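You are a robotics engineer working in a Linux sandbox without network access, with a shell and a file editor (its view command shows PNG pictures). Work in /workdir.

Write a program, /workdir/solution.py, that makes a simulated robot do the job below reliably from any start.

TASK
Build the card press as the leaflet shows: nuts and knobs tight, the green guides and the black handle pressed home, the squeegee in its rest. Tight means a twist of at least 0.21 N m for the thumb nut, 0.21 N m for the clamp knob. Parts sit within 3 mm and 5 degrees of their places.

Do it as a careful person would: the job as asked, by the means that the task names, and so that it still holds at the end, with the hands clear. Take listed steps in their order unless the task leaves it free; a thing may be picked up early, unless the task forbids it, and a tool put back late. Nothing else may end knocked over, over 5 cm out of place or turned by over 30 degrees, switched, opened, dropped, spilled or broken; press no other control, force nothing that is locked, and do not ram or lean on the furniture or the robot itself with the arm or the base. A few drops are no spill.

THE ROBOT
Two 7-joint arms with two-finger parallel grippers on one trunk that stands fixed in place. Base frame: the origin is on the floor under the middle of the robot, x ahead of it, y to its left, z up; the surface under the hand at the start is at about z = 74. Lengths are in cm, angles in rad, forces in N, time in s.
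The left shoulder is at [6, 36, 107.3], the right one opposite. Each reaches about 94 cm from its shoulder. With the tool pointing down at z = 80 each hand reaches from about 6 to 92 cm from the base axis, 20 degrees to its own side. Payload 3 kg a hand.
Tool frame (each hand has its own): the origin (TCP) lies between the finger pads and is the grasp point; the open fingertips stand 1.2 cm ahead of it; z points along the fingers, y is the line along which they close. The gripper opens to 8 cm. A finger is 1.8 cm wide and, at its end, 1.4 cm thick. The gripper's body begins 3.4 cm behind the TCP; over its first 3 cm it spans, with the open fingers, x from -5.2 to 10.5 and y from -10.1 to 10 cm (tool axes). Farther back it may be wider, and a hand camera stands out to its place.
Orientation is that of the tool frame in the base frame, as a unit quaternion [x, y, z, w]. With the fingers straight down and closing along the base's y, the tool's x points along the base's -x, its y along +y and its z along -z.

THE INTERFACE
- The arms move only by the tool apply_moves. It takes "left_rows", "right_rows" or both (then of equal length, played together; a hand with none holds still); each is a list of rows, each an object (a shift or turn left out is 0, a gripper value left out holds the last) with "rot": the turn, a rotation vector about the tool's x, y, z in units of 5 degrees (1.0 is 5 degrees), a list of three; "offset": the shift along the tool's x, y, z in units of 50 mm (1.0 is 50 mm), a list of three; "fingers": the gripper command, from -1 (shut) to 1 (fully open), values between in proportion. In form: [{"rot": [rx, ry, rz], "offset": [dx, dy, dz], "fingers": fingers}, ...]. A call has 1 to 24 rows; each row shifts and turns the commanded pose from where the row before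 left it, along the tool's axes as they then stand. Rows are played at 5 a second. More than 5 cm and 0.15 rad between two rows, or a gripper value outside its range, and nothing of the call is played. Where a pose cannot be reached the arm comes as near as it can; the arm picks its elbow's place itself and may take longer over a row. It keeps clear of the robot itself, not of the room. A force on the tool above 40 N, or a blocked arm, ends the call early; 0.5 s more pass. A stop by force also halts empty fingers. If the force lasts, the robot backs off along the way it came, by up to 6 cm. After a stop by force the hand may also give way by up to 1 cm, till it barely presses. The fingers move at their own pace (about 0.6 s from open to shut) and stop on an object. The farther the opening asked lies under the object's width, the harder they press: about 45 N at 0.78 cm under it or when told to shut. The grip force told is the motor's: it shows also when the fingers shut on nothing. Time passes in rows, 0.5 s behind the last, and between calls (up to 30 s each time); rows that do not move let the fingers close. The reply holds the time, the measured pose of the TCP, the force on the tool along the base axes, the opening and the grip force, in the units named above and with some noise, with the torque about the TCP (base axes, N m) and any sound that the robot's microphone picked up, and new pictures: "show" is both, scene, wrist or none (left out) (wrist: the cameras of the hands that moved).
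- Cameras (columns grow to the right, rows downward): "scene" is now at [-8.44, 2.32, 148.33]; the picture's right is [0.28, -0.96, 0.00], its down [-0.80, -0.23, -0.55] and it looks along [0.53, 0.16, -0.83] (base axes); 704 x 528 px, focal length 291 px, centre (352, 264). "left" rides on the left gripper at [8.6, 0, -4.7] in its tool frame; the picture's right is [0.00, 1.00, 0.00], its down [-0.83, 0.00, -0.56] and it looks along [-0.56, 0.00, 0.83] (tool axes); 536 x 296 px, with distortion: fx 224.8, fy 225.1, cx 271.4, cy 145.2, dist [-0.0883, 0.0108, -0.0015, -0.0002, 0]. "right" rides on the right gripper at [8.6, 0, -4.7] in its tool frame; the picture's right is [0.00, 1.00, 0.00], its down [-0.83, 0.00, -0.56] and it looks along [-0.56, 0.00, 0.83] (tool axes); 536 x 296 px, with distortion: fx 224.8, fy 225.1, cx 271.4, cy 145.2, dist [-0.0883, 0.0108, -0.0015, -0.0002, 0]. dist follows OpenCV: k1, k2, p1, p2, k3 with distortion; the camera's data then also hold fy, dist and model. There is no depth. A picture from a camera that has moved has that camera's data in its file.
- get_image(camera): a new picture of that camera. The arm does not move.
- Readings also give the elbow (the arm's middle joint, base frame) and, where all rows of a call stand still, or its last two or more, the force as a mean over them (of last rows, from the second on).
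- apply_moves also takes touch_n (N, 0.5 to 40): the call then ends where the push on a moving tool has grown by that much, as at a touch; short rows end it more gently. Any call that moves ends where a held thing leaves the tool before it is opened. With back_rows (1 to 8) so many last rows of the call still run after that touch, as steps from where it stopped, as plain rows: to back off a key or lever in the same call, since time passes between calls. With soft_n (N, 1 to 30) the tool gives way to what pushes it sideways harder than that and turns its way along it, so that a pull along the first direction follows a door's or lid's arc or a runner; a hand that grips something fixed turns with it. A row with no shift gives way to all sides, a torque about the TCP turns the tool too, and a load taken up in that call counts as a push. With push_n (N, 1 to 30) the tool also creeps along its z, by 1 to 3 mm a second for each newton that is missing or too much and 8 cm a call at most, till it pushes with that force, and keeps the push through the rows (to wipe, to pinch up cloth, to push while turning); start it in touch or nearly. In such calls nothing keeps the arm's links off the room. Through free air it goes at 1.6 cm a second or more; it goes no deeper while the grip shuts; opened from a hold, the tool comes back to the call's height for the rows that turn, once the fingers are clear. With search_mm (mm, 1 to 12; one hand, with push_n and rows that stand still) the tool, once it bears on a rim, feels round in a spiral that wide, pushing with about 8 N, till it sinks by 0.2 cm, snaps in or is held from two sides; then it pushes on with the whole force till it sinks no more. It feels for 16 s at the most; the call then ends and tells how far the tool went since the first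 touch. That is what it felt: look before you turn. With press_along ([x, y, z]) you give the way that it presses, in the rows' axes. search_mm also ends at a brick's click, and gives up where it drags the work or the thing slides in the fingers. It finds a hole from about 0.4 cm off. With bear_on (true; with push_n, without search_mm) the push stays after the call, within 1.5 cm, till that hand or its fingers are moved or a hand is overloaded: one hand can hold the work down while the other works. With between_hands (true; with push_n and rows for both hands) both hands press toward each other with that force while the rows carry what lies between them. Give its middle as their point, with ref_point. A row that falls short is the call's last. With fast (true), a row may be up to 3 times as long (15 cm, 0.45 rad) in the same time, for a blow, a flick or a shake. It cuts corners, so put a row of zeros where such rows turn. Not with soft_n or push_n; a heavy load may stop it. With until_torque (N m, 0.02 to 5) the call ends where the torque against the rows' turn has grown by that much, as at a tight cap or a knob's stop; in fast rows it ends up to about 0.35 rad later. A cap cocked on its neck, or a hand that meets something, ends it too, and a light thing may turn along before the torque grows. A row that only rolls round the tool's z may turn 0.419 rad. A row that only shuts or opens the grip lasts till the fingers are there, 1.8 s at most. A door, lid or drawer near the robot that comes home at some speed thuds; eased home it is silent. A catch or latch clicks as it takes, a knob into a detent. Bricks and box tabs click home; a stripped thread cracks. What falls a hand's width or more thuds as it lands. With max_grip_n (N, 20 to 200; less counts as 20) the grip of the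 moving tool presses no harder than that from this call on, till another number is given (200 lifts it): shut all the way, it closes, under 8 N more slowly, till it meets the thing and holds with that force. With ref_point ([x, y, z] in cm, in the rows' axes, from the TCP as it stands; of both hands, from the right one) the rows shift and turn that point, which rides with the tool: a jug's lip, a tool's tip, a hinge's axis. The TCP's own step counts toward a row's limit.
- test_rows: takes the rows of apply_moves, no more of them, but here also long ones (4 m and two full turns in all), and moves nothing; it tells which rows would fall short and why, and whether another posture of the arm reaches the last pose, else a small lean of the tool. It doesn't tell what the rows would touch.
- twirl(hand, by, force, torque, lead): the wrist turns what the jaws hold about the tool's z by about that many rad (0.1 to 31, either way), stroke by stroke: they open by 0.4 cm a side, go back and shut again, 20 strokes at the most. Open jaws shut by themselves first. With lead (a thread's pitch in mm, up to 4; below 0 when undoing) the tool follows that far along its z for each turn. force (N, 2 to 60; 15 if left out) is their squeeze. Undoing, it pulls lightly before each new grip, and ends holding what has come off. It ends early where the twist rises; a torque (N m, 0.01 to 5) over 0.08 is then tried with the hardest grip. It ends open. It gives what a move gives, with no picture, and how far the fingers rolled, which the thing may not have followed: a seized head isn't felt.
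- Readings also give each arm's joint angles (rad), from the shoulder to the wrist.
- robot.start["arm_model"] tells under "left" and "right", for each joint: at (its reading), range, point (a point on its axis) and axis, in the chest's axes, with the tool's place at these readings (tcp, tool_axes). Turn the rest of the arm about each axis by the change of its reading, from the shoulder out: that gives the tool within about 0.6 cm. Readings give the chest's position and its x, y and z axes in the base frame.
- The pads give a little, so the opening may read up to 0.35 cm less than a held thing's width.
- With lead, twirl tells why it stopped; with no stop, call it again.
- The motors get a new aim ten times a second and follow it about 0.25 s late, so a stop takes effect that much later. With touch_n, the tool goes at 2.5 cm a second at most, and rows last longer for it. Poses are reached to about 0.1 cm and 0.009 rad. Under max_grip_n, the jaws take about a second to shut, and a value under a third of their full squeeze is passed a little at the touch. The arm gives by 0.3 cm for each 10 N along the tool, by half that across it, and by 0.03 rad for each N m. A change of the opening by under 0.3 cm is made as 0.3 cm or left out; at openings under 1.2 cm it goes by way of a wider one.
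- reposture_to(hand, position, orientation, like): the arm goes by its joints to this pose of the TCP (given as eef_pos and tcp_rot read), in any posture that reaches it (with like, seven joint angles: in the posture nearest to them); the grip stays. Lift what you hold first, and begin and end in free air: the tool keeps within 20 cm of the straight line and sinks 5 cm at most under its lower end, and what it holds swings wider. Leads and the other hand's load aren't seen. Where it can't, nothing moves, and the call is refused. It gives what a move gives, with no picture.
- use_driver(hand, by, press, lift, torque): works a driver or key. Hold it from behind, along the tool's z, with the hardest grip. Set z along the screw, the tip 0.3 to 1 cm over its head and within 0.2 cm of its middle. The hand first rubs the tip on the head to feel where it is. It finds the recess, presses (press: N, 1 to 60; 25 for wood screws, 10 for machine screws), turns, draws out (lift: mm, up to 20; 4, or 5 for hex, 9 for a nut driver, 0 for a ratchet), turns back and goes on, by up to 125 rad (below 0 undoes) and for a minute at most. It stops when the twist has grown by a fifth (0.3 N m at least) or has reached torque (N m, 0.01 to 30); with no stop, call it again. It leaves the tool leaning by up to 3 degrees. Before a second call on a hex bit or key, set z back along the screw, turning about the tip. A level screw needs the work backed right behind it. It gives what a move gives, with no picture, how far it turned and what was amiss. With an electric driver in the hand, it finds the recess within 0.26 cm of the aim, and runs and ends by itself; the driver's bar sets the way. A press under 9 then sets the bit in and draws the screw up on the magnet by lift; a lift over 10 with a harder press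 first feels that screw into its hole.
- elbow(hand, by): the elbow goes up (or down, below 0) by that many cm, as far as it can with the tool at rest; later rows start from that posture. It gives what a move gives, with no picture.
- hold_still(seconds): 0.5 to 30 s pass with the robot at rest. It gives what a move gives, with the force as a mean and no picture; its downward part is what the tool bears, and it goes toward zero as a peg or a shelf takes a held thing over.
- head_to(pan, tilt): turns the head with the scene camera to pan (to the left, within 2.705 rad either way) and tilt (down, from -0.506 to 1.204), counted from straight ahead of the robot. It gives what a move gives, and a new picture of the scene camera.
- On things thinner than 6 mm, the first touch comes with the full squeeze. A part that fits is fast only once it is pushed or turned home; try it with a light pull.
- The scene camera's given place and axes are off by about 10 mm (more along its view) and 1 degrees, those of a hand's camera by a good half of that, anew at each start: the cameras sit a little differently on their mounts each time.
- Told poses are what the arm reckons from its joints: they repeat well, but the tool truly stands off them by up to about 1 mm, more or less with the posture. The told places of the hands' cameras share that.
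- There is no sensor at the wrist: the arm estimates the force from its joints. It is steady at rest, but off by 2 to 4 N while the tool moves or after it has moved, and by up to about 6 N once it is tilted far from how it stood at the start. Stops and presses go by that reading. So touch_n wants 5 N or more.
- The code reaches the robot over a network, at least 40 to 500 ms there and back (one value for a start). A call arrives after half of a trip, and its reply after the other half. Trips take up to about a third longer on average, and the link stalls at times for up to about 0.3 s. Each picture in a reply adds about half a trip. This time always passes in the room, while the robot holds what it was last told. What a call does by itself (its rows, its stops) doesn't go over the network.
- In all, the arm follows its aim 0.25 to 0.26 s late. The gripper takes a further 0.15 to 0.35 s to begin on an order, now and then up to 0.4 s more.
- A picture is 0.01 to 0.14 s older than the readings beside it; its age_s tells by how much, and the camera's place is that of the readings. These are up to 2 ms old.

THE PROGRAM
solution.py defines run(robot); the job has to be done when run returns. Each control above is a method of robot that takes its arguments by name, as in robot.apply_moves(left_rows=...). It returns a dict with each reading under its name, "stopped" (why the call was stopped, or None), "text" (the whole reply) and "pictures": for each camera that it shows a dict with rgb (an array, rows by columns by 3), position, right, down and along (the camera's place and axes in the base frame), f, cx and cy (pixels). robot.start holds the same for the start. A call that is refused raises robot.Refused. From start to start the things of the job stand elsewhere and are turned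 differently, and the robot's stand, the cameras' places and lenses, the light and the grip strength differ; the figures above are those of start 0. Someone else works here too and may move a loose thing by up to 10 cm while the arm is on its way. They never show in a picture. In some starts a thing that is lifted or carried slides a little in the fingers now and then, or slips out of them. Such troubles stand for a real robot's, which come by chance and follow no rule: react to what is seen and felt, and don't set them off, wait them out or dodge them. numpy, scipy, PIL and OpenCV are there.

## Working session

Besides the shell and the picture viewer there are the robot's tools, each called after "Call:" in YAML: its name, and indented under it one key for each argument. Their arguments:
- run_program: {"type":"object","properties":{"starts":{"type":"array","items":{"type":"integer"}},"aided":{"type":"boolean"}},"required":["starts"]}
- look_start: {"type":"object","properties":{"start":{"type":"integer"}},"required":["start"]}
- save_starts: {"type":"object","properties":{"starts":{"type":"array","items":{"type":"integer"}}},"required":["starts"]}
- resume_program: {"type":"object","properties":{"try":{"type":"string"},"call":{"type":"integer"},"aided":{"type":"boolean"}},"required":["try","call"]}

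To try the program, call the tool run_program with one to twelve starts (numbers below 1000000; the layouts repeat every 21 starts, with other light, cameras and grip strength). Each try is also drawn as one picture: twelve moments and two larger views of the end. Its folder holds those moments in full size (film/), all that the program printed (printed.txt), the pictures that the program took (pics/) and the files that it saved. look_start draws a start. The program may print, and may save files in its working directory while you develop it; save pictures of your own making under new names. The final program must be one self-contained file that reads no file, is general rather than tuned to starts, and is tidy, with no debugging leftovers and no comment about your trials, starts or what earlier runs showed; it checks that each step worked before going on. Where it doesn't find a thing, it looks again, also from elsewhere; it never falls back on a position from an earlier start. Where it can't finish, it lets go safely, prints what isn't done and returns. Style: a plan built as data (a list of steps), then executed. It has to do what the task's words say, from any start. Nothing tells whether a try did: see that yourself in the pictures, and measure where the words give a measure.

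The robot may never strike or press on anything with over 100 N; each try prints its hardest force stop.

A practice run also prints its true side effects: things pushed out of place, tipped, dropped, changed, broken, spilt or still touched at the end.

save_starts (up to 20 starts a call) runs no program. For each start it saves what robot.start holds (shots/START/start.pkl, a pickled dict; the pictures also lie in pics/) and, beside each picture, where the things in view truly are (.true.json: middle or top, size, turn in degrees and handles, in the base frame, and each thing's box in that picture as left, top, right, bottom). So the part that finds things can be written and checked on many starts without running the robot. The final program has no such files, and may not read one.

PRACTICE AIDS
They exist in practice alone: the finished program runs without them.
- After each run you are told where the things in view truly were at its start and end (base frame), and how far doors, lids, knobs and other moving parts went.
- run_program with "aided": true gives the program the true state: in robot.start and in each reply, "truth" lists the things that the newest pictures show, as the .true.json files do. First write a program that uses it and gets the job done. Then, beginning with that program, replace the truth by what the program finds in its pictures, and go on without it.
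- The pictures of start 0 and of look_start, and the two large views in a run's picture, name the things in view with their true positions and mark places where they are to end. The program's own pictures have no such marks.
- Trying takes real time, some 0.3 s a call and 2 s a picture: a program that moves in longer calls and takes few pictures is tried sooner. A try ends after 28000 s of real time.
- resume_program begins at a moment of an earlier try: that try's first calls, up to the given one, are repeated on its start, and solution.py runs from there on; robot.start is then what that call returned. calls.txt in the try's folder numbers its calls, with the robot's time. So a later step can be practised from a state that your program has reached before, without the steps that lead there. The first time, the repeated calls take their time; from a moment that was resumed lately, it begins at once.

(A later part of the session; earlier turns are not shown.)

```bash
cd /workdir && sed -n 960,1400p solution.py
```

```text
        for guess in guesses:
            attempt(guess)
        if not fits or fits[0][0] < 0.06:
            return 0, None
        attempt(self.settled(kind, fits[0][1]), (10, 7, 5, 3, 2, 1.5), level=True)
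        if fits[0][0] < 0.5:
            heights = HeightMap(others, self.ground)
            for guess in [nudged(fits[0][1], np.r_[by, 0, 0, 0]) for by in circle(kind.shape.radius / 7, 0, 4)]:
                attempt(guess, (6, 4, 3, 2, 1.5))
                if not kind.vivid:
                    attempt(self.draped(kind, guess, heights), (10, 7, 5, 3, 2, 1.5))
            for guess in () if kind.vivid else kind.tumbled(fits[0][1]):
                attempt(guess, (6, 4, 4, 3, 2, 1.5))
        for _ in range(3):
            attempt(fits[0][1])
        for twin in kind.lookalikes(fits[0][1]):
            attempt(twin)
        for guess in (fits[0][1], guesses[0]):
            attempt(self.settled(kind, guess), level=True)
        return fits[0]

    def search(self, kind, overview, floors, missing):
        """Ratings and poses of the likeliest new parts of a kind that lie on floors of these heights."""
        heights, others, count = self.heights(), self.solids(), len(missing)
        guesses = [[part.last_seen] for part in missing if part.last_seen is not None]

        def off_leaflet(spots):
            return self.fixtures[-1].gap(spots) > 0.5

        def uncovered(tops):
            return heights.height(tops) < tops[..., 2] + 1
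        for floor in floors:
            if kind.vivid:
                guesses += [hull_guesses(kind, spot, overview.nearest(spot), others)
                            for spot in overview.colour_spots(kind, floor + 1, off_leaflet, count + 5)]
            else:
                outlines = [guess for known in (others, [])
                            for guess in overview.outline_guesses(kind, floor, uncovered, count + 2, known)]
                guesses += [[guess, self.draped(kind, guess, heights)] for number, guess in enumerate(outlines)
                            if not any(np.allclose(guess, other, atol=0.25) for other in outlines[:number])]
        found = [self.best_fit(kind, poses, overview.nearest(poses[0][:3, 3]), others) for poses in guesses if poses]
        kept = [(None, part.pose) for part in self.parts if part.kind is kind and part.pose is not None]
        known = len(kept)
        for score, at in sorted(found, key=lambda entry: -entry[0]):
            if score > 0 and off_leaflet(at[:3, 3]) \
                    and all(length((at - other)[:3, 3]) > max(1.8, kind.shape.radius / 2) for _, other in kept):
                kept.append((score, at))
        return kept[known:]


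# ---------------------------------------------------------------- room for the hands

class HeightMap:
    """How high things stand over each spot of the table."""

    CELL, LOW, CELLS = 0.15, np.array([5.0, -90.0]), (800, 1400)

    def __init__(self, solids, under=None):
        self.tops = np.zeros(self.CELLS, np.float32) if under is None else under.tops.copy()
        self.widened = {0: self.tops}
        for solid in solids:
            low, high = self.cells(solid.corners.min(0)), self.cells(solid.corners.max(0)) + 1
            window = np.s_[low[0]:high[0], low[1]:high[1]]
            spots = np.moveaxis(np.mgrid[window], 0, -1) * self.CELL + self.LOW
            rise = np.where(abs(solid.normals[:, 2]) < 1e-6, 1e-6, solid.normals[:, 2])
            levels = (solid.offsets - spots @ solid.normals[:, :2].T) / rise
            top, bottom = levels[..., rise > 0].min(-1), levels[..., rise < 0].max(-1)
            self.tops[window] = np.maximum(self.tops[window], np.where(top >= bottom, top, 0))

    def cells(self, points):
        cells = np.rint((points[..., :2] - self.LOW) / self.CELL).astype(np.int32)
        return np.clip(cells, 0, np.array(self.CELLS, np.int32) - 1)

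    def height(self, points, within=0):
        """The highest top within that distance of each point."""
        if within not in self.widened:
            size = 2 * round(within / self.CELL) + 1
            form = cv2.MORPH_ELLIPSE if within < 2 else cv2.MORPH_RECT
            self.widened[within] = cv2.dilate(self.tops, cv2.getStructuringElement(form, (size, size)))
        cells = self.cells(points)
        return self.widened[within][cells[..., 0], cells[..., 1]]

    def headroom(self, poses, points, within):
        """For each pose, the least height of its points over everything within that distance."""
        placed = np.asarray(points, np.float32) @ np.swapaxes(poses[:, :3, :3], 1, 2).astype(np.float32)
        placed += poses[:, None, :3, 3]
        return (placed[..., 2] - self.height(placed, within)).min(1)


# ---------------------------------------------------------------- the arms

def way_up(tools):
    """The direction nearest to straight up that keeps a part between the open fingers."""
    return unit(Z - tools[..., :3, 1] * tools[..., 2:3, 1])


def glide(start, end, twist=None):
    """Poses along the straight way; with a twist, the tool rolls by that much as its axis swings."""
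    shares = np.linspace(0, 1, 25)[:, None]
    if twist is None:
        rots = start[:3, :3] @ turn(shares * difference(start, end)[3:])
    else:
        lean = turn_vector(swing(start[:3, 2], end[:3, 2]))
        rots = turn(shares * lean) @ start[:3, :3] @ turn(shares * twist * Z)
    spots = start[:3, 3] + shares * (end[:3, 3] - start[:3, 3])
    return np.array([pose(spot, rot) for spot, rot in zip(spots, rots)])


def paced(way, speed):
    """One pose a row along the way, setting off and arriving gently. speed is in cm a second."""
    steps = np.array([difference(a, b) for a, b in zip(way, way[1:])])
    rows = np.r_[0, np.cumsum(np.maximum(length(steps[:, :3]) * 5 / speed, length(steps[:, 3:]) / 8) + 1e-6)]
    for count in itertools.count(1):
        strides = np.minimum(1, np.minimum(np.arange(count) + 1, count - np.arange(count)) * 8 / speed)
        if strides.sum() >= rows[-1]:
            break
    marks = np.interp(np.cumsum(strides) * rows[-1] / strides.sum(), rows, np.arange(len(way)))
    legs = np.minimum(marks.astype(int), len(steps) - 1)
    return [nudged(way[leg], steps[leg] * (mark - leg)) for leg, mark in zip(legs, marks)]


@dataclass
class Postures:
    """For each of some tool poses: the strain of the best posture (infinite out of reach), its
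    wrist and elbow, and the bearing of the wrist about the tool's axis."""
    strain: np.ndarray
    wrist: np.ndarray
    elbow: np.ndarray
    bearing: np.ndarray


class Arm:
    """One arm: what it was told, what it reads, what it holds, and its camera."""

    UPPER, FORE, TOOL, CRANK = 32.66, 39.28, 20.7, 8.8
    UPPER_KINK, FORE_KINK = np.radians([14.63, 12.13])

    def __init__(self, robot, hand):
        self.robot, self.hand = robot, hand
        self.side = 1 if hand == "left" else -1
        model = robot.start["arm_model"][hand]
        self.shoulder = np.add(model["point"][0], robot.start["chest position"])
        self.limits = np.degrees(model["range"])
        self.rest_joints = list(model["at"])
        self.correction, self.white = np.eye(4), np.full(3, 180.0)
        self.mounts, self.shunned = [], []
        self.load = self.grip = self.source = None
        self.snaps = 0
        self.read(robot.start)
        self.aim = self.pose

    def read(self, reply):
        def reading(name):
            return np.array(reply[f"{self.hand}_{name}"], float)
        self.pose = pose(reading("eef_pos"), Rotation.from_quat(reading("tcp_rot")).as_matrix())
        self.joints, self.elbow = np.degrees(reading("joint angles")), reading("elbow")
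        self.width, self.stopped = float(reading("grip_width")), reply["stopped"] or ""
        self.snaps += bool(re.search("heard:.*snap", reply["text"]))
        picture = reply.get("pictures", {}).get(self.hand)
        if picture:
            self.mounts.append(inverse(self.pose) @ camera_pose(picture))
            mean = np.mean(self.mounts, 0)
            self.mount = pose(mean[:3, 3], Rotation.from_matrix(mean[:3, :3]).as_matrix())
            self.pose = camera_pose(picture) @ inverse(self.mount)
            fingers = [solid.moved(self.pose) for solid in finger_solids(self.width, 0.15)]
            self.view = View(picture, self.correction, fingers, self.white)

    def call(self, control, **arguments):
        """Run a control that steers the tool by itself, and go on from where it ends."""
        reply = getattr(self.robot, control)(hand=self.hand, **arguments)
        self.read(reply)
        self.aim = self.pose

    def play(self, poses, width=None, **options):
        """Move through these poses, one a row. Tells whether the tool got to the last of them."""
        for first in range(0, len(poses), 24):
            rows = []
            for target in poses[first:first + 24]:
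                step = difference(self.aim, target) / 5
                rows.append({"offset": step[:3].round(6).tolist(), "rot": step[3:].round(6).tolist()})
                self.aim = target
            if width is not None:
                rows[0]["fingers"] = float(np.clip(width / 4 - 1, -1, 1))
            self.read(self.robot.apply_moves(**{f"{self.hand}_rows": rows}, **options))
            miss = difference(self.aim, self.pose)
            astray = length(miss[:3]) > 0.5 or length(miss[3:]) > 2
            if self.stopped or astray or "push_n" in options:
                self.aim = self.pose
            if self.stopped or astray:
                return False
        return True

    def move(self, target, speed=10, **options):
        return self.play(paced(glide(self.aim, target), speed), **options)

    def open_to(self, width, **options):
        self.play([self.aim], width, **options)

    def let_go(self):
        self.load.pose, self.load = self.pose @ self.grip, None
        self.open_to(self.width + 1)

    def rise(self, height):
        self.move(shifted(self.aim, height * (Z if self.load else way_up(self.aim))), 6)

    def look(self):
        """A picture taken at rest in free air, where the readings also tell how the aim has drifted."""
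        self.play([self.aim], show="wrist")
        self.aim = nudged(self.aim, difference(self.aim, self.pose) * np.repeat([0.5, 0.15], 3))
        return self.view

    def postures(self, tools):
        """Solve the arm for each tool pose, trying every bearing of the wrist about the tool's axis."""
        tools = np.asarray(tools, np.float32)
        low, high = self.limits[6]
        last_joint = np.linspace(low + 10, high - 10, 45, dtype=np.float32)
        bearing = np.radians(180 + self.side * last_joint)
        x, y, z, spot = (tools[:, None, :3, k] for k in range(4))
        crank = np.cos(bearing)[:, None] * x + np.sin(bearing)[:, None] * y
        wrist = spot - self.TOOL * z - self.CRANK * crank
        span = length(wrist - self.shoulder)
        out = (wrist - self.shoulder) / span[..., None]
        aside = unit(np.cross(Z, out))
        up = np.cross(out, aside)

        def corner(a, b, opposite):
            return np.arccos(np.clip((a * a + b * b - opposite ** 2) / (2 * a * b), -1, 1))

        def dot(a, b):
            return np.einsum("...k,...k", a, b)
        fold = np.degrees(np.pi - corner(self.UPPER, self.FORE, span) + self.UPPER_KINK + self.FORE_KINK)
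        droop, lift = corner(self.FORE, span, self.UPPER) + self.FORE_KINK, corner(self.UPPER, span, self.FORE)
        hinge = np.cross(crank, z)
        wanted = dot(out, hinge) / np.tan(droop) / (np.hypot(dot(up, hinge), dot(aside, hinge)) + 1e-9)
        swivel = np.arctan2(dot(aside, hinge), dot(up, hinge)) - np.arccos(np.clip(wanted, -1, 1))
        to_elbow = np.cos(swivel)[..., None] * up + np.sin(swivel)[..., None] * aside
        forearm = np.cos(droop)[..., None] * out - np.sin(droop)[..., None] * to_elbow
        bend = np.degrees(np.arctan2(dot(forearm, crank), dot(forearm, z)))
        roll = np.degrees(np.arccos(np.clip(dot(np.cross(to_elbow, out), hinge), -1, 1)))
        swivel = abs(wrap(np.degrees(swivel)))
        strain = ((swivel / 30) ** 2 + (np.maximum(0, fold - 158) / 8) ** 2
                  + (np.maximum(0, span - 67) / 4) ** 2 + (np.maximum(0, roll - 70) / 40) ** 2
                  + (np.maximum(0, 25 - bend) / 20) ** 2
                  + (np.maximum(0, abs(last_joint - (low + high) / 2) - 125) / 30) ** 2)
        strain[(abs(wanted) > 1) | (swivel > 35) | (fold > self.limits[3, 1] - 1.5) | (span > 71.2)
               | (roll > 125) | (bend < 5) | (bend > 165)] = np.inf
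        elbow = self.shoulder + self.UPPER * (np.cos(lift)[..., None] * out + np.sin(lift)[..., None] * to_elbow)
        best = strain.argmin(1)
        chosen = np.arange(len(tools)), best
        return Postures(strain[chosen], wrist[chosen], elbow[chosen], np.degrees(bearing[best]))

    def strain(self, tools, heights):
        """The strain of each tool pose: more near the other shoulder and near poses that have failed,
        and infinite where the wrist or the forearm has no room."""
        found = self.postures(tools)
        found.strain += (np.maximum(0, 32 - length(found.wrist - self.shoulder * [1, -1, 1])) / 3) ** 2
        for failed in self.shunned:
            away = length((tools - failed)[:, :3, 3])
            found.strain += 3 * (away < 15) + 10 * (away + 2 * length((tools - failed)[:, :3, 0]) < 1)
        for share in (0, 0.3):
            spots = found.wrist + share * (found.elbow - found.wrist)
            for within, above in ((4.5, 9), (8, 5)):
                found.strain[spots[:, 2] < heights.height(spots, within) + above] = np.inf
        return found.strain

    def twist_to(self, target):
        """The roll on the way to the target that keeps the last joint within its range."""
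        swung = swing(self.aim[:3, 2], target[:3, 2]) @ self.aim[:3, :3]
        twist = turn_vector(swung.T @ target[:3, :3])[2]
        expected = 180 + self.side * self.joints[6] - self.postures([target]).bearing[0]
        return expected + wrap(twist - expected)

    def route(self, target, heights, width):
        """A free way to the target: up, across with all the turning, and down."""
        twist = self.twist_to(target)
        points = [PALM_POINTS, finger_points(self.width), finger_points(width)]
        if self.load:
            points.append(carry(self.grip, self.load.kind.skin))
        points, best = np.vstack(points), (np.inf, None)
        arch = np.sin(np.linspace(0, np.pi, 25))[:, None]
        for bow in ([0, 0, 0], [8, 0, 0], [-8, 0, 0], [16, 0, 0], [-16, 0, 0], [0, 0, 12]):
            way = glide(self.aim, target, twist)
            way[:, :3, 3] += arch * bow
            lack = 1.2 - heights.headroom(way, points, 1.5)
            rise = np.maximum(0, np.minimum(np.maximum.accumulate(lack), np.maximum.accumulate(lack[::-1])[::-1]))
            rise = ndimage.maximum_filter1d(rise, 9, mode="nearest")
            way[:, 2, 3] += ndimage.uniform_filter1d(rise, 7, mode="nearest")
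            cost = rise.max() + length(np.array(bow)) / 4 + np.minimum(self.strain(way, heights), 60).sum() / 4
            if cost < best[0]:
                best = cost, [self.aim, *way, target]
            if cost < 6:
                break
        return best[1]

    def travel(self, target, heights, width=None):
        """Go to the target over everything on the table; a width is set on the way."""
        for attempt in range(2):
            if abs(self.joints[[0, 2]]).max() > 125 and (attempt or not self.load):
                self.unwind()
            way = self.route(target, heights, self.width if width is None else width)
            if self.play(paced(way, 16 if self.load else 23), width):
                if self.postures([target]).elbow[0, 2] - self.elbow[2] > 2:
                    self.raise_elbow()
                return
            if self.stopped and "reach" not in self.stopped:
                break
            self.raise_elbow()
        self.shunned.append(target)
        raise Setback(f"the {self.hand} hand did not get there: {self.stopped or 'out of reach'}")

    def raise_elbow(self):
        with suppress(self.robot.Refused):
            self.call("elbow", by=20)

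    def unwind(self):
        """The shoulder's joints can wind up against each other: go back to the usual posture, high up."""
        self.move(shifted(self.aim, (self.shoulder[2] - self.aim[2, 3]) * Z), 16)
        with suppress(self.robot.Refused):
            if self.aim[2, 3] > self.shoulder[2] - 8:
                self.call("reposture_to", position=(self.shoulder + 40 * X).tolist(), orientation=[0, 1, 0, 0],
                          like=self.rest_joints)

    def settle(self, target):
        """Come exactly to a pose close by. The arm ignores very small steps, so it takes a run-up."""
        off = pose(target[:3, 3] + [0.25, 0.25, 0.4], turn([1.4, 1.4, 1.4]) @ target[:3, :3])
        return self.play(paced(glide(self.aim, off), 10) + [target])


# ---------------------------------------------------------------- the workplace

ANY_FLOOR = np.array([0.6, -TABLE_TOP, 1.8 - TABLE_TOP])
MAT_SHADE = np.array([0.4, 0.45, 0.445])


def rough_base(light, xs, ys, z):
    """How well and where the white base shows in a level picture of lightness."""
    return best_match(light, xs, ys, z, (17, 19), lambda x, y: (abs(x) < 14.5) & (abs(y) < 13.5), range(-30, 31, 2))


def guide_hole_pixels(view, base, doubt):
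    """Pairs of a guide hole and its place in the view, for a base that may be off by that many cm."""
    grey = view.rgb.mean(2)
    ground = cv2.morphologyEx(grey, cv2.MORPH_CLOSE, np.ones((23, 23), np.uint8))
    _, _, stats, spots = cv2.connectedComponentsWithStats((grey < 0.72 * ground).astype(np.uint8))
    places = view.at_height(spots, base[2, 3])
    expected = np.pi * (0.44 * view.focal[0] / ((places - view.eye) @ view.pose[:3, 2])) ** 2
    round_ = (abs(np.log(stats[:, 4] / expected)) < 0.9) & (stats[:, 4] > 0.55 * stats[:, 2] * stats[:, 3])
    spots, places = spots[round_], places[round_]
    offsets = places[:, None] - carry(base, GUIDE_HOLES)
    best = []
    for shift in offsets[length(offsets) < doubt]:
        misses = length(offsets - shift)
        pairs = [(hole, spots[column.argmin()]) for hole, column in zip(GUIDE_HOLES, misses.T) if column.min() < 1.5]
        best = max(best, pairs, key=len)
    return best if len(best) >= 3 else []


def white_point(views, base):
    """What a camera sees as white: the base's face or, where that is overexposed, what the mat tells."""
    def median(xs, ys, z):
        points = carry(base, level_points(xs, ys, z).reshape(-1, 3))
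        return np.median(np.vstack([view.colours(points) for view in views]), 0)
    white = median(range(-9, 7), range(-11, 12), 0)
    return white if white.max() < 240 else median(range(-14, 15), np.r_[-25:-16, 17:26], MAT_TOP) / MAT_SHADE


class Workplace(Scene):
    """The scene, and the two arms that move in it and look at it."""

    def __init__(self, robot):
        super().__init__()
        self.robot = robot
        self.arms = [Arm(robot, hand) for hand in HANDS]
        self.shifts = itertools.cycle((4, -4, 8, -7))

    def other(self, arm):
        return self.arms[arm is self.arms[0]]

    def park(self, arm):
        """Take the arm out to its own side."""
        spot = [arm.shoulder[0] + 34, arm.shoulder[1] + arm.side * 30 + 8, self.table + 30]
        if length(arm.aim[:3, 3] - spot) > 2:
            arm.travel(pose(spot, tool_turn(0)), self.heights())

    def go(self, arm, target, width=None):
        """Send one hand to a pose, after the other has made room."""
        other = self.other(arm)
        nearest = min(arm.side * target[1, 3], arm.side * arm.aim[1, 3])
        if nearest - arm.side * other.aim[1, 3] < 45:
            self.park(other)
        arm.travel(target, self.heights(), width)

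    def look_at(self, arm, spot, distance, yaw, pitch, unlike=()):
        """Take the view of a spot that comes nearest to the one asked and differs from some others."""
        camera = arm.mount @ arm.correction
        options = np.array(list(itertools.product(range(-180, 180, 15), (-30, -20, -10, 0, 10, 20, 30), (0, 4, 9, 16))))
        rots = turn(np.outer(yaw + options[:, 0], Z)) @ turn(np.outer(options[:, 1], Y)) @ DOWN
        tools = np.array([pose(spot - rot @ carry(camera, Z * (distance + more)), rot)
                          for rot, more in zip(rots, options[:, 2])])
        heights = self.heights()
        cost = abs(options[:, 0]) / 30 + abs(options[:, 1] - pitch) / 15 + options[:, 2] / 3
        sight = spot + unit((tools @ camera)[:, None, :3, 3] - spot) * np.arange(2, 9, 0.5)[:, None]
        cost += arm.strain(tools, heights) + 4 * ramp((heights.height(sight, 0.45) - sight[..., 2]).max(1), -1, 0.5)
        cost[heights.headroom(tools, np.vstack([PALM_POINTS, finger_points(8)]), 1.5) < 1.2] = np.inf
        for view in unlike:
            cost += 6 * ramp(angle(sight[:, 0] - spot, view.eye - spot), 45, 10)
        if cost.min() == np.inf:
            raise Setback(f"the {arm.hand} camera cannot see that place")
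        self.go(arm, tools[cost.argmin()], None if arm.load else 8)
        return arm.look()

    def nearer_arm(self, spot):
        return min(self.arms, key=lambda arm: length(arm.shoulder - spot))

    def find_base(self):
        """Place the base roughly with the scene camera, then by its holes with a hand camera."""
        picture = self.robot.start["pictures"]["scene"]
        grid = np.arange(15, 105, 0.5), np.arange(-60, 90, 0.5), TABLE_HEIGHT - TABLE_TOP
        for pan in (0.2, 0.6, -0.3, 0.2):
            view = View(picture)
            match, base = rough_base(np.log(view.sample(view.project(level_points(*grid))).min(-1).clip(5)), *grid)
            if match > 0.45:
                self.set_fixtures(base, base @ pose([11, 0, TABLE_TOP]))
                view = self.look_at(self.arms[0], carry(base, [-6, 0, 0]), 28, 0, 10)
                holes = guide_hole_pixels(view, base, 12)
                if holes:
                    base = shifted(base, np.mean([view.at_height(pixel, base[2, 3])[0] - carry(base, hole)
                                                  for hole, pixel in holes], 0))
                    return self.set_fixtures(base, base @ pose([16, 0, TABLE_TOP]))
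            for arm in self.arms:
                arm.move(pose(arm.shoulder + [36, 20 * arm.side, 5], DOWN), 20)
            picture = self.robot.head_to(pan=pan, tilt=0.9)["pictures"]["scene"]
        raise Setback("the base of the press is not to be seen")

    def calibrate(self):
        """Look at the base from several sides and then at the whole table; solve for the base's pose,
        and for how each camera sits and what it sees as white."""
        shots = []
        for arm in self.arms:
            for yaw, pitch, distance, x in ((0, 0, 27, -3), (-40, 10, 21, -6), (0, 30, 22, -5), (40, -20, 20, -7),
                                            (80, 30, 20, -6), (130, 0, 21, -6)):
```

```bash
cd /workdir && sed -n 1400,1750p solution.py
```

```text
                                            (80, 30, 20, -6), (130, 0, 21, -6)):
                view = self.look_at(arm, carry(self.base, [x, 0, 0]), distance, -arm.side * yaw, pitch)
                shots.append((arm, view, guide_hole_pixels(view, self.base, 4.5)))
            arm.white = white_point([view for taker, view, _ in shots if taker is arm], self.base)
        if any(sum(bool(holes) for taker, _, holes in shots if taker is arm) < 3 for arm in self.arms):
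            raise Setback("the holes of the base are not to be seen")
        self.solve_cameras(shots)
        self.first_survey = self.survey()
        self.solve_cameras(shots + [(arm, view, guide_hole_pixels(view, self.base, 0.6))
                                    for arm, view in self.first_survey])

    def survey(self, shift=0):
        """Views from above of the whole table, each with the arm that took it."""
        shots = []
        for arm, columns in zip(self.arms[::-1], ((-10, -26, -42), (42, 26, 10))):
            for number, y in enumerate(columns):
                for x in (-14, 2, 18)[::1 - 2 * (number % 2)]:
                    spot = carry(self.mat, [x + shift, y + arm.side * shift, MAT_TOP])
                    shots.append((arm, self.look_at(arm, spot, 27, 0, 20)))
        return shots

    def solve_cameras(self, shots):
        state = [arm.correction for arm in self.arms] + [self.base]

        def apply(step):
            moved = [nudged(matrix, part) for matrix, part in zip(state, step.reshape(3, 6))]
            for arm, view, _ in shots:
                view.pose = view.told @ moved[self.arms.index(arm)]
            return moved

        def hole_misses(step):
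            base = apply(step)[2]
            return np.concatenate([view.project(carry(base, hole)) - pixel
                                   for _, view, holes in shots for hole, pixel in holes])

        def edge_misses(step):
            base = apply(step)[2]
            return np.concatenate([trace.misses(base) for trace in traces])
        spread = np.r_[np.full(15, 2.0), 1e-4, 1e-4, 3]
        for scale in (20, 5, 1.5, 1):
            state = apply(robust_step(hole_misses, 1.0, scale, np.zeros(18), spread))
        for reach in (3, 2, 1.5):
            traces = [Trace(view, BASE, state[2], reach) for _, view, _ in shots]
            weights = np.concatenate([t.weights * (1 + 3 * BASE.marked[t.index]) for t in traces])
            state = apply(robust_step(edge_misses, weights, 0.5 * reach, np.zeros(18), spread))
        if edge_score(BASE, state[2], [view for _, view, _ in shots]) < 0.45:
            raise Setback("the pictures of the base do not agree")
        for arm, correction in zip(self.arms, state):
            arm.correction = correction
        self.set_fixtures(state[2], state[2] @ inverse(self.base) @ self.leaflet)

    def overview(self, shots, earlier=()):
        return Overview([view for _, view in shots], self.mat[:2, 3], [view for _, view in earlier])

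    def take_stock(self, overview, floors):
        """Look in an overview for all loose parts whose places are not known, then closely at doubtful finds."""
        doubtful = []
        for kind in KINDS.values():
            missing = [part for part in self.parts if part.kind is kind and part.pose is None]
            finds = self.search(kind, overview, floors, missing) if missing else []
            spares = [at for score, at in finds[len(missing):len(missing) + 3] if score > 0.15]
            for part, (score, at) in zip(missing, finds):
                part.pose = at if score > 0.15 else None
                if 0.15 < score < (0.35 if kind.vivid else 0.55):
                    doubtful.append((part, spares))
        for part, spares in doubtful:
            while not self.confirm(part) and spares:
                part.pose = spares.pop(0)

    def confirm(self, part):
        try:
            self.measure(part, self.look_around(self.nearer_arm(part.pose[:3, 3]), part, 0))
        except Setback:
            part.pose = None
        return part.pose is not None

    def review(self):
        """Repeat the first survey: follow the base, forget what has gone, and find what is missing."""
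        shots = []
        for arm, view in self.first_survey:
            self.go(arm, view.told @ inverse(arm.mount), 8)
            shots.append((arm, arm.look()))
        overview, top = self.overview(shots, self.first_survey), self.base[2, 3]
        _, guess = rough_base(colour_map("pale", overview.level(top)), overview.xs, overview.ys, top)
        self.track_base([view for view in overview.views if length((view.eye - self.base[:3, 3])[:2]) < 25], guess)
        for part in self.parts:
            if part.pose is not None and not part.seated \
                    and rating(part.kind, part.pose, overview.nearest(part.pose[:3, 3]), self.solids(part)) < 0.36:
                part.forget()
        self.take_stock(overview, self.table + ANY_FLOOR)

    def look_again(self, parts):
        """Survey the table from elsewhere if any of these parts is missing. Tells whether all are known."""
        if any(part.pose is None for part in parts):
            self.take_stock(self.overview(self.survey(next(self.shifts))), self.table + ANY_FLOOR)
        return all(part.pose is not None for part in parts)

    def measure(self, part, views):
        """Fit a part anew to close views. If they do not show it there, its place is unknown again."""
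        kind, others = part.kind, self.solids(part)
        guesses = [part.pose] + (hull_guesses(kind, part.pose[:3, 3], views, others) if kind.vivid else [])
        score, at = self.best_fit(kind, guesses, views, others)
        if score < (0.27 if kind.vivid else 0.36):
            part.forget()
            raise Setback(f"the {kind.name} is not where it was")
        part.pose = at

    def look_around(self, arm, part, yaw):
        """Close views of a part from both sides of this yaw of the tool."""
        spot = carry(part.pose, part.kind.middle)
        yaws = sorted((yaw - 50, yaw + 50), key=lambda turned: abs(wrap(turned - heading(-arm.aim[:3, 0]))))
        views = []
        for turned in yaws:
            views.append(self.look_at(arm, spot, 11 + part.kind.shape.radius, turned, 0, views))
        return views

    def track_base(self, views, guess=None):
        """Measure the base anew if enough of it shows: a light push slides it on its mat."""
        others, fits = self.part_solids(), []
        if max(Trace(view, BASE, self.base, 1.5, others).share for view in views) < 0.11:
            return
        far = (self.base, 0.3) if guess is None else (guess, 1)
        for start, doubt, reaches in ((self.base, 0.3, (3, 2, 1.5)), (*far, (9, 6, 4, 3, 2, 1.5))):
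            start = pose(np.r_[start[:2, 3], self.mat[2, 3]], start)
            fits.append(fit(BASE, start, views, reaches, (doubt, doubt, 0.01, 1e-3, 1e-3, doubt), others))
        scores = [edge_score(BASE, base, views, others) for base in fits]
        if max(scores) < 0.45:
            raise Setback("the base is not where it was")
        self.set_base(fits[1] if scores[1] > scores[0] + 0.05 else fits[0])


# ---------------------------------------------------------------- choosing grasps

STEEPEST = 58
REGRASP = 12
# How much wider than a part the fingers open, the room around them, and the cost of not having it.
GAPES = (0.4, 0, np.inf), (0.7, 0.15, 6), (1.4, 0.45, 1.5)


def tilt(tools):
    return angle(tools[..., :3, 2], -Z)


def finger_room(tools, widths, heights, within=0):
    return heights.headroom(tools, finger_points(widths), within) > 0.07


def room_cost(tools, widths, heights):
    """How cramped the hand is at each pose around a part of that width; infinite without room."""
    widths = np.broadcast_to(widths, len(tools))
    cost = np.where(tilt(tools) < STEEPEST, (tilt(tools) / 25) ** 2 + tilt(tools) / 25, np.inf)
    for lift, gape, within, penalty in [(0, 0, 0, np.inf), (1.5, *GAPES[0])] + [(0, *entry) for entry in GAPES]:
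        left = np.flatnonzero(cost < np.inf)
        raised = shifted(tools[left], lift * way_up(tools[left]))
        cost[left[~finger_room(raised, widths[left] + gape, heights, within)]] += penalty
    for within, needed, penalty in ((0.45, 0.2, np.inf), (1.5, 0.6, 1.5)):
        left = np.flatnonzero(cost < np.inf)
        cost[left[heights.headroom(tools[left], PALM_POINTS, within) < needed]] += penalty
    return cost


def opening(tool, width, heights):
    """The widest opening around a part of that width for which there is room."""
    gapes = [gape for gape, within, _ in GAPES if finger_room(tool[None], width + gape, heights, within)[0]]
    return min(8, width + max(gapes, default=GAPES[0][0]))


def pose_cost(arms, tools, widths, heights):
    """For each arm, the cost of working at each tool pose and of coming down to it."""
    room = room_cost(tools, widths, heights)
    free = np.flatnonzero(room < np.inf)
    costs = np.tile(room, (len(arms), 1))
    for arm, cost in zip(arms, costs):
        cost[free] += np.maximum(arm.strain(tools[free], heights), arm.strain(shifted(tools[free], 5 * Z), heights))
    return costs


def grasp_costs(arms, kind, at, heights, allowed=np.s_[:]):
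    """By arm and grasp, for a part at this pose: the least cost, and the tool pose that has it."""
    tools = kind.tools(at)
    costs = np.full((len(arms), *tools.shape[:2]), np.inf)
    widths = np.repeat(kind.widths[allowed], tools.shape[1])
    flat = pose_cost(arms, tools[allowed].reshape(-1, 4, 4), widths, heights)
    costs[:, allowed] = flat.reshape(len(arms), -1, tools.shape[1])
    return costs.min(2), tools[np.arange(len(tools)), costs.argmin(2)]


def rough_grasp(arms, kind, at, heights):
    """The cost, the arm, the tool pose and the width of any grasp that gets hold of a part that lies
    awkwardly. The part may turn as the fingers shut."""
    skin, options = carry(at, kind.skin), []
    points = [kind.middle, *(point for point in kind.hold_points if length(point) > 1.5)]
    for point, yaw, pitch, depth in itertools.product(points, range(0, 360, 10), SOME_PITCH, (0.25, 0.55, 0.85)):
        spot, rot = carry(at, point), tool_turn(yaw, pitch)
        along, across, _ = ((skin - spot) @ tool_turn(yaw)).T
        across = across[abs(along) < 1.6 + abs(pitch) / 30]
        tool = pose(spot + rot @ [0, (across.min() + across.max()) / 2, -depth], rot)
        options.append((tool, np.ptp(across), np.ptp(across) + length(point - kind.middle) + 6 * depth))
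    tools, widths, costs = map(np.array, zip(*options))
    costs = np.where(widths < 7.4, costs, np.inf) + pose_cost(arms, tools, widths, heights)
    arm, best = np.unravel_index(costs.argmin(), costs.shape)
    return costs.min(), arms[arm], tools[best], widths[best]


def best_drag(arms, part, heights):
    """The cost, the arm, the tool pose and the shift with which the shut fingertips, set on top of a part,
    draw it out of a cramped spot. Ways that have been tried count against a shift."""
    skin, middle = carry(part.pose, part.kind.skin), carry(part.pose, part.kind.middle)

    def hindrance(shift):
        bumps = [np.maximum(0, heights.height(skin + share * shift, within) - skin[:, 2]).mean()
                 for share, within in ((0.25, 0), (0.5, 0), (0.75, 0), (1, 0), (1, 1.5))]
        off_table = heights.height(skin + 2.5 * shift).min() == 0
        return (sum(bumps) + 9 * off_table + 0.02 * abs(shift @ part.pose[:3, part.kind.lengthwise])
                + sum(0.3 * ramp(angle(shift, tried), 60, 0) for tried in part.drags))
    shift = min(circle(3.5, 0, 16), key=hindrance)
    spots = carry(part.pose, part.kind.hold_points)[:, None] + np.vstack([0 * Z, circle(0.7, 0, 6)])
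    tools = np.array([pose(spot, tool_turn(yaw, pitch)) for spot in spots.reshape(-1, 3)
                      for yaw in range(0, 360, 30) for pitch in (-25, 0, 25)])
    tools[:, 2, 3] -= HeightMap(part.solids()).headroom(tools, FINGER_POINTS, 0)
    costs = sum(pose_cost(arms, shifted(tools, share * shift), 0, heights) for share in (0, 0.5, 1))
    costs += 3 * length((tools[:, :3, 3] - middle)[:, :2])
    arm, best = np.unravel_index(costs.argmin(), costs.shape)
    return costs.min(), arms[arm], tools[best], shift


LEVEL = HeightMap([box((5, 65), (-30, 30), (0, 1))])
LEVEL_SPOT = np.array([35, 0, 1])


def release(kind, grip, width, up, highest=0.15):
    """The cost and the tool pose for letting go of a held part on a floor at the origin, so that it
    comes to lie with this direction of it up. It may hang that high over the floor."""
    ups = kind.symmetries[:, :3, :3] @ unit(up) @ grip[:3, :3].T
    up = ups[ups[:, 2].argmin()]
    lean = angle(up, -Z)
    if lean > STEEPEST + kind.slack:
        return np.inf, None
    slacks = np.linspace(0, min(lean, kind.slack), 3)
    tools = np.array([pose(rot=DOWN @ turn(unit(np.cross(up, -Z)) * (lean - slack))) for slack in slacks])
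    below, fingers = (-(tools[:, 2, :3] @ points.T).min(1)
                      for points in (carry(grip, kind.shape.corners), finger_points(width + 1.4)))
    hang = np.clip(fingers + 0.1 - below, 0, highest)
    tools[:, 2, 3] = below + hang
    costs = room_cost(shifted(tools, LEVEL_SPOT), width, LEVEL) + slacks / 4 + 8 * hang
    return costs.min(), tools[costs.argmin()]


class Handling:
    """The ways to bring a kind of part to its goal: in one grasp, or by setting it down in between
    to turn it over or to change hands."""

    def __init__(self, scene, kind, goal, heights):
        self.scene, self.arms, self.kind, self.goal = scene, scene.arms, kind, goal
        self.direct = grasp_costs(self.arms, kind, goal, heights, kind.fitting)[0]
        arrive = np.array([[release(kind, inverse(grasp), width, up)[0]
                            for grasp, width in zip(kind.grasps, kind.widths)] for up in kind.lies])
        leave = np.array([self.level_costs(rest) for rest in kind.rests])
        self.onward = self.direct + kind.costs
        for _ in kind.lies:
            self.from_rest = (leave + self.onward.min(0)).min(1)
            self.onward = np.minimum(self.direct, REGRASP + (arrive + self.from_rest[:, None]).min(0)) + kind.costs

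    def level_costs(self, lying):
        """The cost of each grasp of the part as it lies on a free floor at the origin."""
        tools = self.kind.tools(shifted(lying, LEVEL_SPOT))
        widths = np.repeat(self.kind.widths, tools.shape[1])
        return room_cost(tools.reshape(-1, 4, 4), widths, LEVEL).reshape(len(tools), -1).min(1)

    def first_grasp(self, at, heights):
        """The cost, the arm, the tool pose and the width of the best grasp of a part at this pose."""
        costs, tools = grasp_costs(self.arms, self.kind, at, heights, self.onward.min(0) < np.inf)
        costs += self.onward
        arm, grasp = np.unravel_index(costs.argmin(), costs.shape)
        return costs.min(), self.arms[arm], tools[arm, grasp], self.kind.widths[grasp]

    def goal_tool(self, arm):
        """The best tool pose that puts the held part at its goal; None if this grip will not do."""
        if self.kind.axial and angle(arm.grip[:3, 2], -Z) > 8:
            return None
        spins = np.array([pose(rot=turn(Z * spin)) for spin in range(0, 360, 10)])
        tools = self.goal @ (spins if self.kind.axial else self.kind.symmetries) @ inverse(arm.grip)
        costs = pose_cost([arm], shifted(tools, 0.1 * Z), arm.width, self.scene.heights())[0]
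        return tools[costs.argmin()] if costs.min() < np.inf else None

    def resting_place(self, arm, aside):
        """The pose in which to let go of the held part so that a better grasp can follow. Put aside, it
        keeps its lie and stays off the base. Without room anywhere, it goes back to where it was."""
        kind, heights = self.kind, self.scene.heights()
        places = np.array([pose(spot, turn(Z * yaw)) for spot in self.scene.free_spots(kind.shape.radius, aside)
                           for yaw in range(0, 360, 30)])
        options = []
        for up, onward in [(arm.source[2, :3], 99), *([] if aside else zip(kind.lies, self.from_rest))]:
            cost, tool = release(kind, arm.grip, arm.width, up, 0.6)
            if cost < np.inf and len(places):
                options.append((cost + onward, tool))
        for _, tool in sorted(options, key=lambda option: option[0]):
            costs = pose_cost([arm], places @ tool, arm.width, heights)[0]
            lying = kind.grounded(kind.levelled(tool @ arm.grip))
            likely = np.argsort(self.level_costs(lying) + self.onward.min(0))[:4]

            def total(number):
                onward = grasp_costs(self.arms, kind, places[number] @ lying, heights, likely)[0] + self.onward
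                return costs[number] + min(99, onward.min())
            if costs.min() < np.inf:
                return places[min(np.argsort(costs)[:60], key=total)] @ tool @ arm.grip
        return arm.source


# ---------------------------------------------------------------- handling parts

TWIST = 0.38


@dataclass
class Step:
    """A part and its place on the base. way: how far above that place it first meets what takes it;
    finish: what makes it fast; on: the earlier part that takes it; pitch: that of its thread, in mm."""
    name: str
    spot: tuple
    way: float
    finish: str = "lay"
    on: str = None
    yaw: float = 0
    pitch: float = 0

    @property
    def place(self):
        return pose(self.spot, turn(Z * self.yaw))


def upright(at):
    return pose(at[:3, 3], swing(at[:3, 2], np.sign(at[2, 2]) * Z) @ at[:3, :3])


def nearest_alike(kind, at, other):
    """Of the poses in which a part looks as at this one, the nearest to the other."""
    if kind.fold > 12:
        return pose(at[:3, 3], swing(other[:3, 2], at[:3, 2]) @ other[:3, :3])
    return min(at @ kind.symmetries, key=lambda alike: length(difference(other, alike)[3:]))


class Builder(Workplace):
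    """Carries out the steps of the plan."""

    def prepare(self, plan):
        self.parts = [Part(KINDS[step.name]) for step in plan]
        self.find_base()
        self.calibrate()
        overview = self.overview(self.first_survey)
        self.find_leaflet(overview)
```

```bash
cd /workdir && sed -n 1750,2010p solution.py
```

```text
        self.find_leaflet(overview)
        self.take_stock(overview, self.table + ANY_FLOOR[:1])
        for _ in range(2):
            self.look_again(self.parts)

    def carrier(self, step):
        return next((part for part in self.parts if part.kind.name == step.on and part.seated), None)

    def goal(self, step):
        """The place of a step's part, with the play of the part that takes it."""
        carrier = self.carrier(step)
        return (carrier.pose @ inverse(carrier.seated.place) if carrier else self.base) @ step.place

    def miss(self, part, step):
        """How far a part is off its place: sideways, upward, leaning and turned."""
        goal = self.base @ step.place
        off = difference(goal, nearest_alike(part.kind, part.pose, goal))
        return length(off[:2]), off[2], length(off[3:5]), 0 if part.kind.axial else abs(off[5])

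    def drag(self, part, heights):
        cost, arm, tool, shift = best_drag(self.arms, part, heights)
        part.drags += (shift,)
        if cost < np.inf:
            self.go(arm, shifted(tool, 2 * Z), 0)
            arm.move(shifted(tool, -0.5 * Z), 0.7, touch_n=5)
            arm.move(shifted(arm.aim, shift - 0.25 * Z), 1.5, touch_n=18)
            part.pose = shifted(part.pose, 0.55 * shift)

    def grasp(self, part, handling, fumbled=False):
        """Measure a loose part and shut the fingers on it. Gives the arm, and whether the grasp is exact.
        A part is dragged instead if no grasp has room, or if rough ones have not made it lie better."""
        kind, heights = part.kind, self.heights(part)
        cost, arm, tool, width = handling.first_grasp(part.pose, heights)
        if cost == np.inf:
            arm, tool = self.nearer_arm(part.pose[:3, 3]), pose(rot=DOWN)
        views = self.look_around(arm, part, heading(-tool[:3, 0]))
        self.measure(part, views)
        cost, arm, tool, width = handling.first_grasp(part.pose, heights)
        exact = cost < np.inf
        if not exact:
            cost, arm, tool, width = rough_grasp(self.arms, kind, part.pose, heights)
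            if cost == np.inf or fumbled:
                self.drag(part, heights)
                raise Setback(f"the fingers could not get at the {kind.name}")
        self.go(arm, shifted(tool, 3.2 * way_up(tool)), opening(tool, width, heights))
        before, view = part.pose, arm.look()
        self.measure(part, views + [view])
        part.pose = nearest_alike(kind, part.pose, before)
        change, score = difference(before, part.pose), rating(kind, part.pose, [view], self.solids(part))
        if length(change[:3]) > 0.4 or length(change[3:]) > 8 or score < 0.18:
            raise Setback(f"the {kind.name} does not lie as it seemed to")
        tool = part.pose @ inverse(before) @ tool
        freely = arm.settle(shifted(tool, 2.5 * way_up(tool))) and arm.move(tool, 2.5, touch_n=8)
        if not freely and length((arm.pose - tool)[:3, 3]) > 0.15:
            arm.shunned.append(tool)
            raise Setback(f"the fingers met something on the way to the {kind.name}")
        arm.grip = inverse(arm.pose) @ part.pose
        arm.open_to(0, max_grip_n=200)
        arm.load, arm.source, part.pose = part, part.pose, None
        return arm, exact

    def check_grip(self, arm):
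        """See how the held part sits in the fingers. Gives the view, or None if that does not show it."""
        kind, view = arm.load.kind, arm.look()
        if arm.width < 0.3:
            raise Setback(f"the {kind.name} is not in the fingers")
        fits = [fit(kind.shape, arm.pose, [view], (5, 4, 3, 2, 1.5), (0.1, 0.1, 0.01, 0.7, 0.7, 0.7), within=arm.grip)]
        fits += [fit(kind.shape, shifted(arm.pose, -slid * Z), [view], (9, 6, 4, 3, 2, 1.5), (0.5, 0.1, 0.5, 3, 10, 3),
                     within=arm.grip) for slid in (0, 0.5)]
        scores = [edge_score(kind.shape, at, [view]) for at in fits]
        best = np.argmax(np.add(scores, [0.15, 0, 0]))
        if scores[best] < 0.33:
            return None
        arm.grip = inverse(arm.pose) @ fits[best]
        view.hand_solids += [solid.moved(fits[best]) for solid in kind.shape.solids]
        return view

    def set_down(self, arm, lying):
        part = arm.load
        self.go(arm, shifted(lying @ inverse(arm.grip), 3 * Z))
        self.check_grip(arm)
        arm.move(shifted(lying @ inverse(arm.grip), 0.03 * Z), 2.5, touch_n=7)
        arm.let_go()
        part.pose = self.settled(part.kind, part.pose)
        arm.rise(3)

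    def insert(self, arm, tool, step):
        """Bring the held part over its place, take aim again, and lower it as far as it goes."""
        carrier, within = self.carrier(step), inverse(self.goal(step)) @ tool @ arm.grip
        self.go(arm, shifted(tool, (step.way + 1.2) * Z))
        view = self.check_grip(arm)
        if not view:
            raise Setback(f"the {step.name} has shifted in the fingers")
        self.track_base([view])
        if carrier:
            shape, others = carrier.kind.shape, self.solids(carrier)
            seen = fit(shape, carrier.pose, [view], (4, 3, 2, 1.5), (0.1, 0.1, 0.005, 1e-3, 1e-3, 0.2), others)
            if edge_score(shape, seen, [view], others) > 0.55:
                carrier.pose = seen
        tool = self.goal(step) @ within @ inverse(arm.grip)
        entered = tool[2, 3] + {"lay": 0.3, "press": 0.5, "screw": 1}[step.finish]
        arm.settle(shifted(tool, (step.way + 0.3) * Z))
        arm.move(tool, 1.2, touch_n=9)
        if arm.pose[2, 3] > entered:
            arm.play([arm.aim] * 5, push_n=10, search_mm=3, press_along=(-arm.aim[2, :3]).tolist())
            if step.finish == "lay":
                arm.move(tool, 1.2, touch_n=9)
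        if arm.pose[2, 3] > entered or arm.width < 0.3:
            raise Setback(f"the {step.name} does not go in")

    def lay(self, arm, step):
        arm.let_go()

    def press(self, arm, step):
        """Push the part with the shut fingertips till it snaps home."""
        part, snaps = arm.load, arm.snaps
        arm.let_go()
        part.pose[2, 3] = self.goal(step)[2, 3]
        top = pose(part.pose[:3, 3] + Z * (part.kind.shape.corners[:, 2].max() + 1.2), upright(arm.aim))
        self.go(arm, shifted(top, 1.2 * Z))
        arm.open_to(0)
        for force in (29, 34):
            arm.move(shifted(top, 0.7 * Z), 2)
            arm.move(shifted(top, -1.8 * Z), 0.6, touch_n=force)
            if arm.snaps > snaps:
                break

    def screw(self, arm, step):
        """Run a nut down its stud till it takes the twist asked."""
        part, seat = arm.load, self.goal(step)[2, 3]
        part.pose, arm.load = arm.pose @ arm.grip, None
        part.pose[2, 3] = seat
        arm.call("twirl", by=12, torque=TWIST, lead=step.pitch)
        for _ in range(7):
            if arm.stopped:
                break
            arm.move(upright(shifted(arm.aim, (seat + 0.85 - arm.aim[2, 3]) * Z)))
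            arm.call("twirl", by=31, torque=TWIST, lead=0.1)
        slipped = re.search(r"at about ([\d.]+) N m", arm.stopped)
        if not ("torque asked" in arm.stopped or slipped and float(slipped[1]) > 0.75 * TWIST):
            raise Setback(f"the {step.name} is not tight")

    def bring(self, part, step):
        """Put a part into its place, turning it over or changing hands as needed. Gives the arm."""
        handling = Handling(self, part.kind, self.goal(step), self.heights(part))
        fumbles = 0
        for _ in range(6):
            aside, above, lean, _ = self.miss(part, step)
            arm, exact = self.grasp(part, handling, fumbles > 1)
            fumbles += not exact
            if step.finish != "lay" and aside < 0.8 and above < step.way - 0.4 and lean < 12:
                return arm
            arm.rise(3)
            known = exact and self.check_grip(arm)
            tool = handling.goal_tool(arm) if known else None
            if tool is not None:
                self.insert(arm, tool, step)
                return arm
            self.set_down(arm, handling.resting_place(arm, aside=not known))
        raise Setback(f"the {step.name} would not turn the right way up")

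    def choose(self, step):
        """The part for a step: one that lies on the base already, or else the handiest."""
        kind = KINDS[step.name]
        loose = [part for part in self.parts if part.kind is kind and not part.seated]
        if all(part.pose is None for part in loose) and not self.look_again(loose[:1]):
            raise Setback(f"a {kind.name} is not to be seen")
        handling = Handling(self, kind, self.goal(step), self.heights())
        return min((part for part in loose if part.pose is not None),
                   key=lambda part: (not self.over_base(part.pose[:3, 3], 0.5),
                                     handling.first_grasp(part.pose, self.heights(part))[0]))

    def clear_base(self, but):
        """Take loose parts that have come to lie on the base off it."""
        for part in self.parts:
            if part is not but and not part.seated and part.pose is not None and self.over_base(part.pose[:3, 3], 0.5):
                handling = Handling(self, part.kind, self.base @ part.kind.rests[0], self.ground)
                arm, _ = self.grasp(part, handling)
                arm.rise(3)
                self.set_down(arm, handling.resting_place(arm, aside=True))

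    def sits(self, arm, part, step, yaw):
        views = self.look_around(arm, part, yaw)
        self.track_base(views)
        self.measure(part, views)
        aside, above, lean, turned = self.miss(part, step)
        allowed = 0.24 if step.finish == "lay" and part.placings < 3 else 0.38
        return aside < allowed and abs(above) < 0.3 and max(lean, turned) < 4.5

    def build(self, step):
        part = self.choose(step)
        self.clear_base(but=part)
        arm = self.bring(part, step)
        getattr(self, step.finish)(arm, step)
        part.placings += 1
        arm.rise(3)
        yaw = heading(-arm.aim[:3, 0])
        if not (self.sits(arm, part, step, yaw) or self.sits(arm, part, step, yaw + 120)):
            raise Setback(f"the {step.name} does not sit in its place")
        goal = self.goal(step)
        part.pose, part.seated = upright(nearest_alike(part.kind, part.pose, goal)), step
        part.pose[2, 3] = goal[2, 3]

    def free_hands(self):
        """Lift the hands clear, and put what they still hold back where it was."""
        for arm in self.arms:
            if arm.load:
                arm.look()
                if arm.width < 0.3:
                    arm.load = None
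            if arm.aim[2, 3] < self.table + 12:
                arm.rise(3)
            if arm.load:
                self.set_down(arm, arm.source)

    def recover(self):
        self.free_hands()
        self.review()


# ---------------------------------------------------------------- the leaflet

PLAN = [*(Step("block", (10.5, 10.5 * side, 0.99), 4.4) for side in SIDES),
        Step("beam", (9.2, 0, 1.01), 1.9),
        *(Step("cover", (10.5, 10.5 * side, 2.41), 2.45) for side in SIDES),
        *(Step("nut", (12.6, 10.5 * side, 3.83), 1.57, "screw", pitch=1.25) for side in SIDES),
        *(Step("guide", hole + 0.21 * Z, 1.1, "press") for hole in GUIDE_HOLES),
        Step("screen", (-0.9, 0, 1.2), 1.8),
        Step("bar", (7.9, 0, 2.42), 2.4, on="beam", yaw=90),
        *(Step("knob", (7.9, 5.5 * side, 4.08), 1.52, "screw", on="bar", pitch=1) for side in SIDES),
        Step("handle", (-7.9, 0, 4.02), 1.15, "press", on="screen"),
        Step("squeegee", (-13, 0, 3.68), 1.1)]
ATTEMPTS = 10


def persist(builder, action, recover):
    """Do something till it works, recovering after each setback. Tells whether it did."""
    for attempt in range(ATTEMPTS):
        try:
            if attempt and recover:
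                builder.recover()
            action()
            return True
        except (Setback, builder.robot.Refused) as setback:
            print("Setback:", setback)
    return False


def run(robot):
    builder, steps = Builder(robot), list(PLAN)
    if persist(builder, lambda: builder.prepare(PLAN), recover=False):
        while steps and persist(builder, lambda: builder.build(steps[0]), recover=True):
            print("In place:", steps.pop(0).name)
        persist(builder, builder.free_hands, recover=False)
        for arm in builder.arms:
            persist(builder, lambda: builder.park(arm), recover=False)
    print("Not done: " + ", ".join(step.name for step in steps) if steps else "The card press is built.")
```

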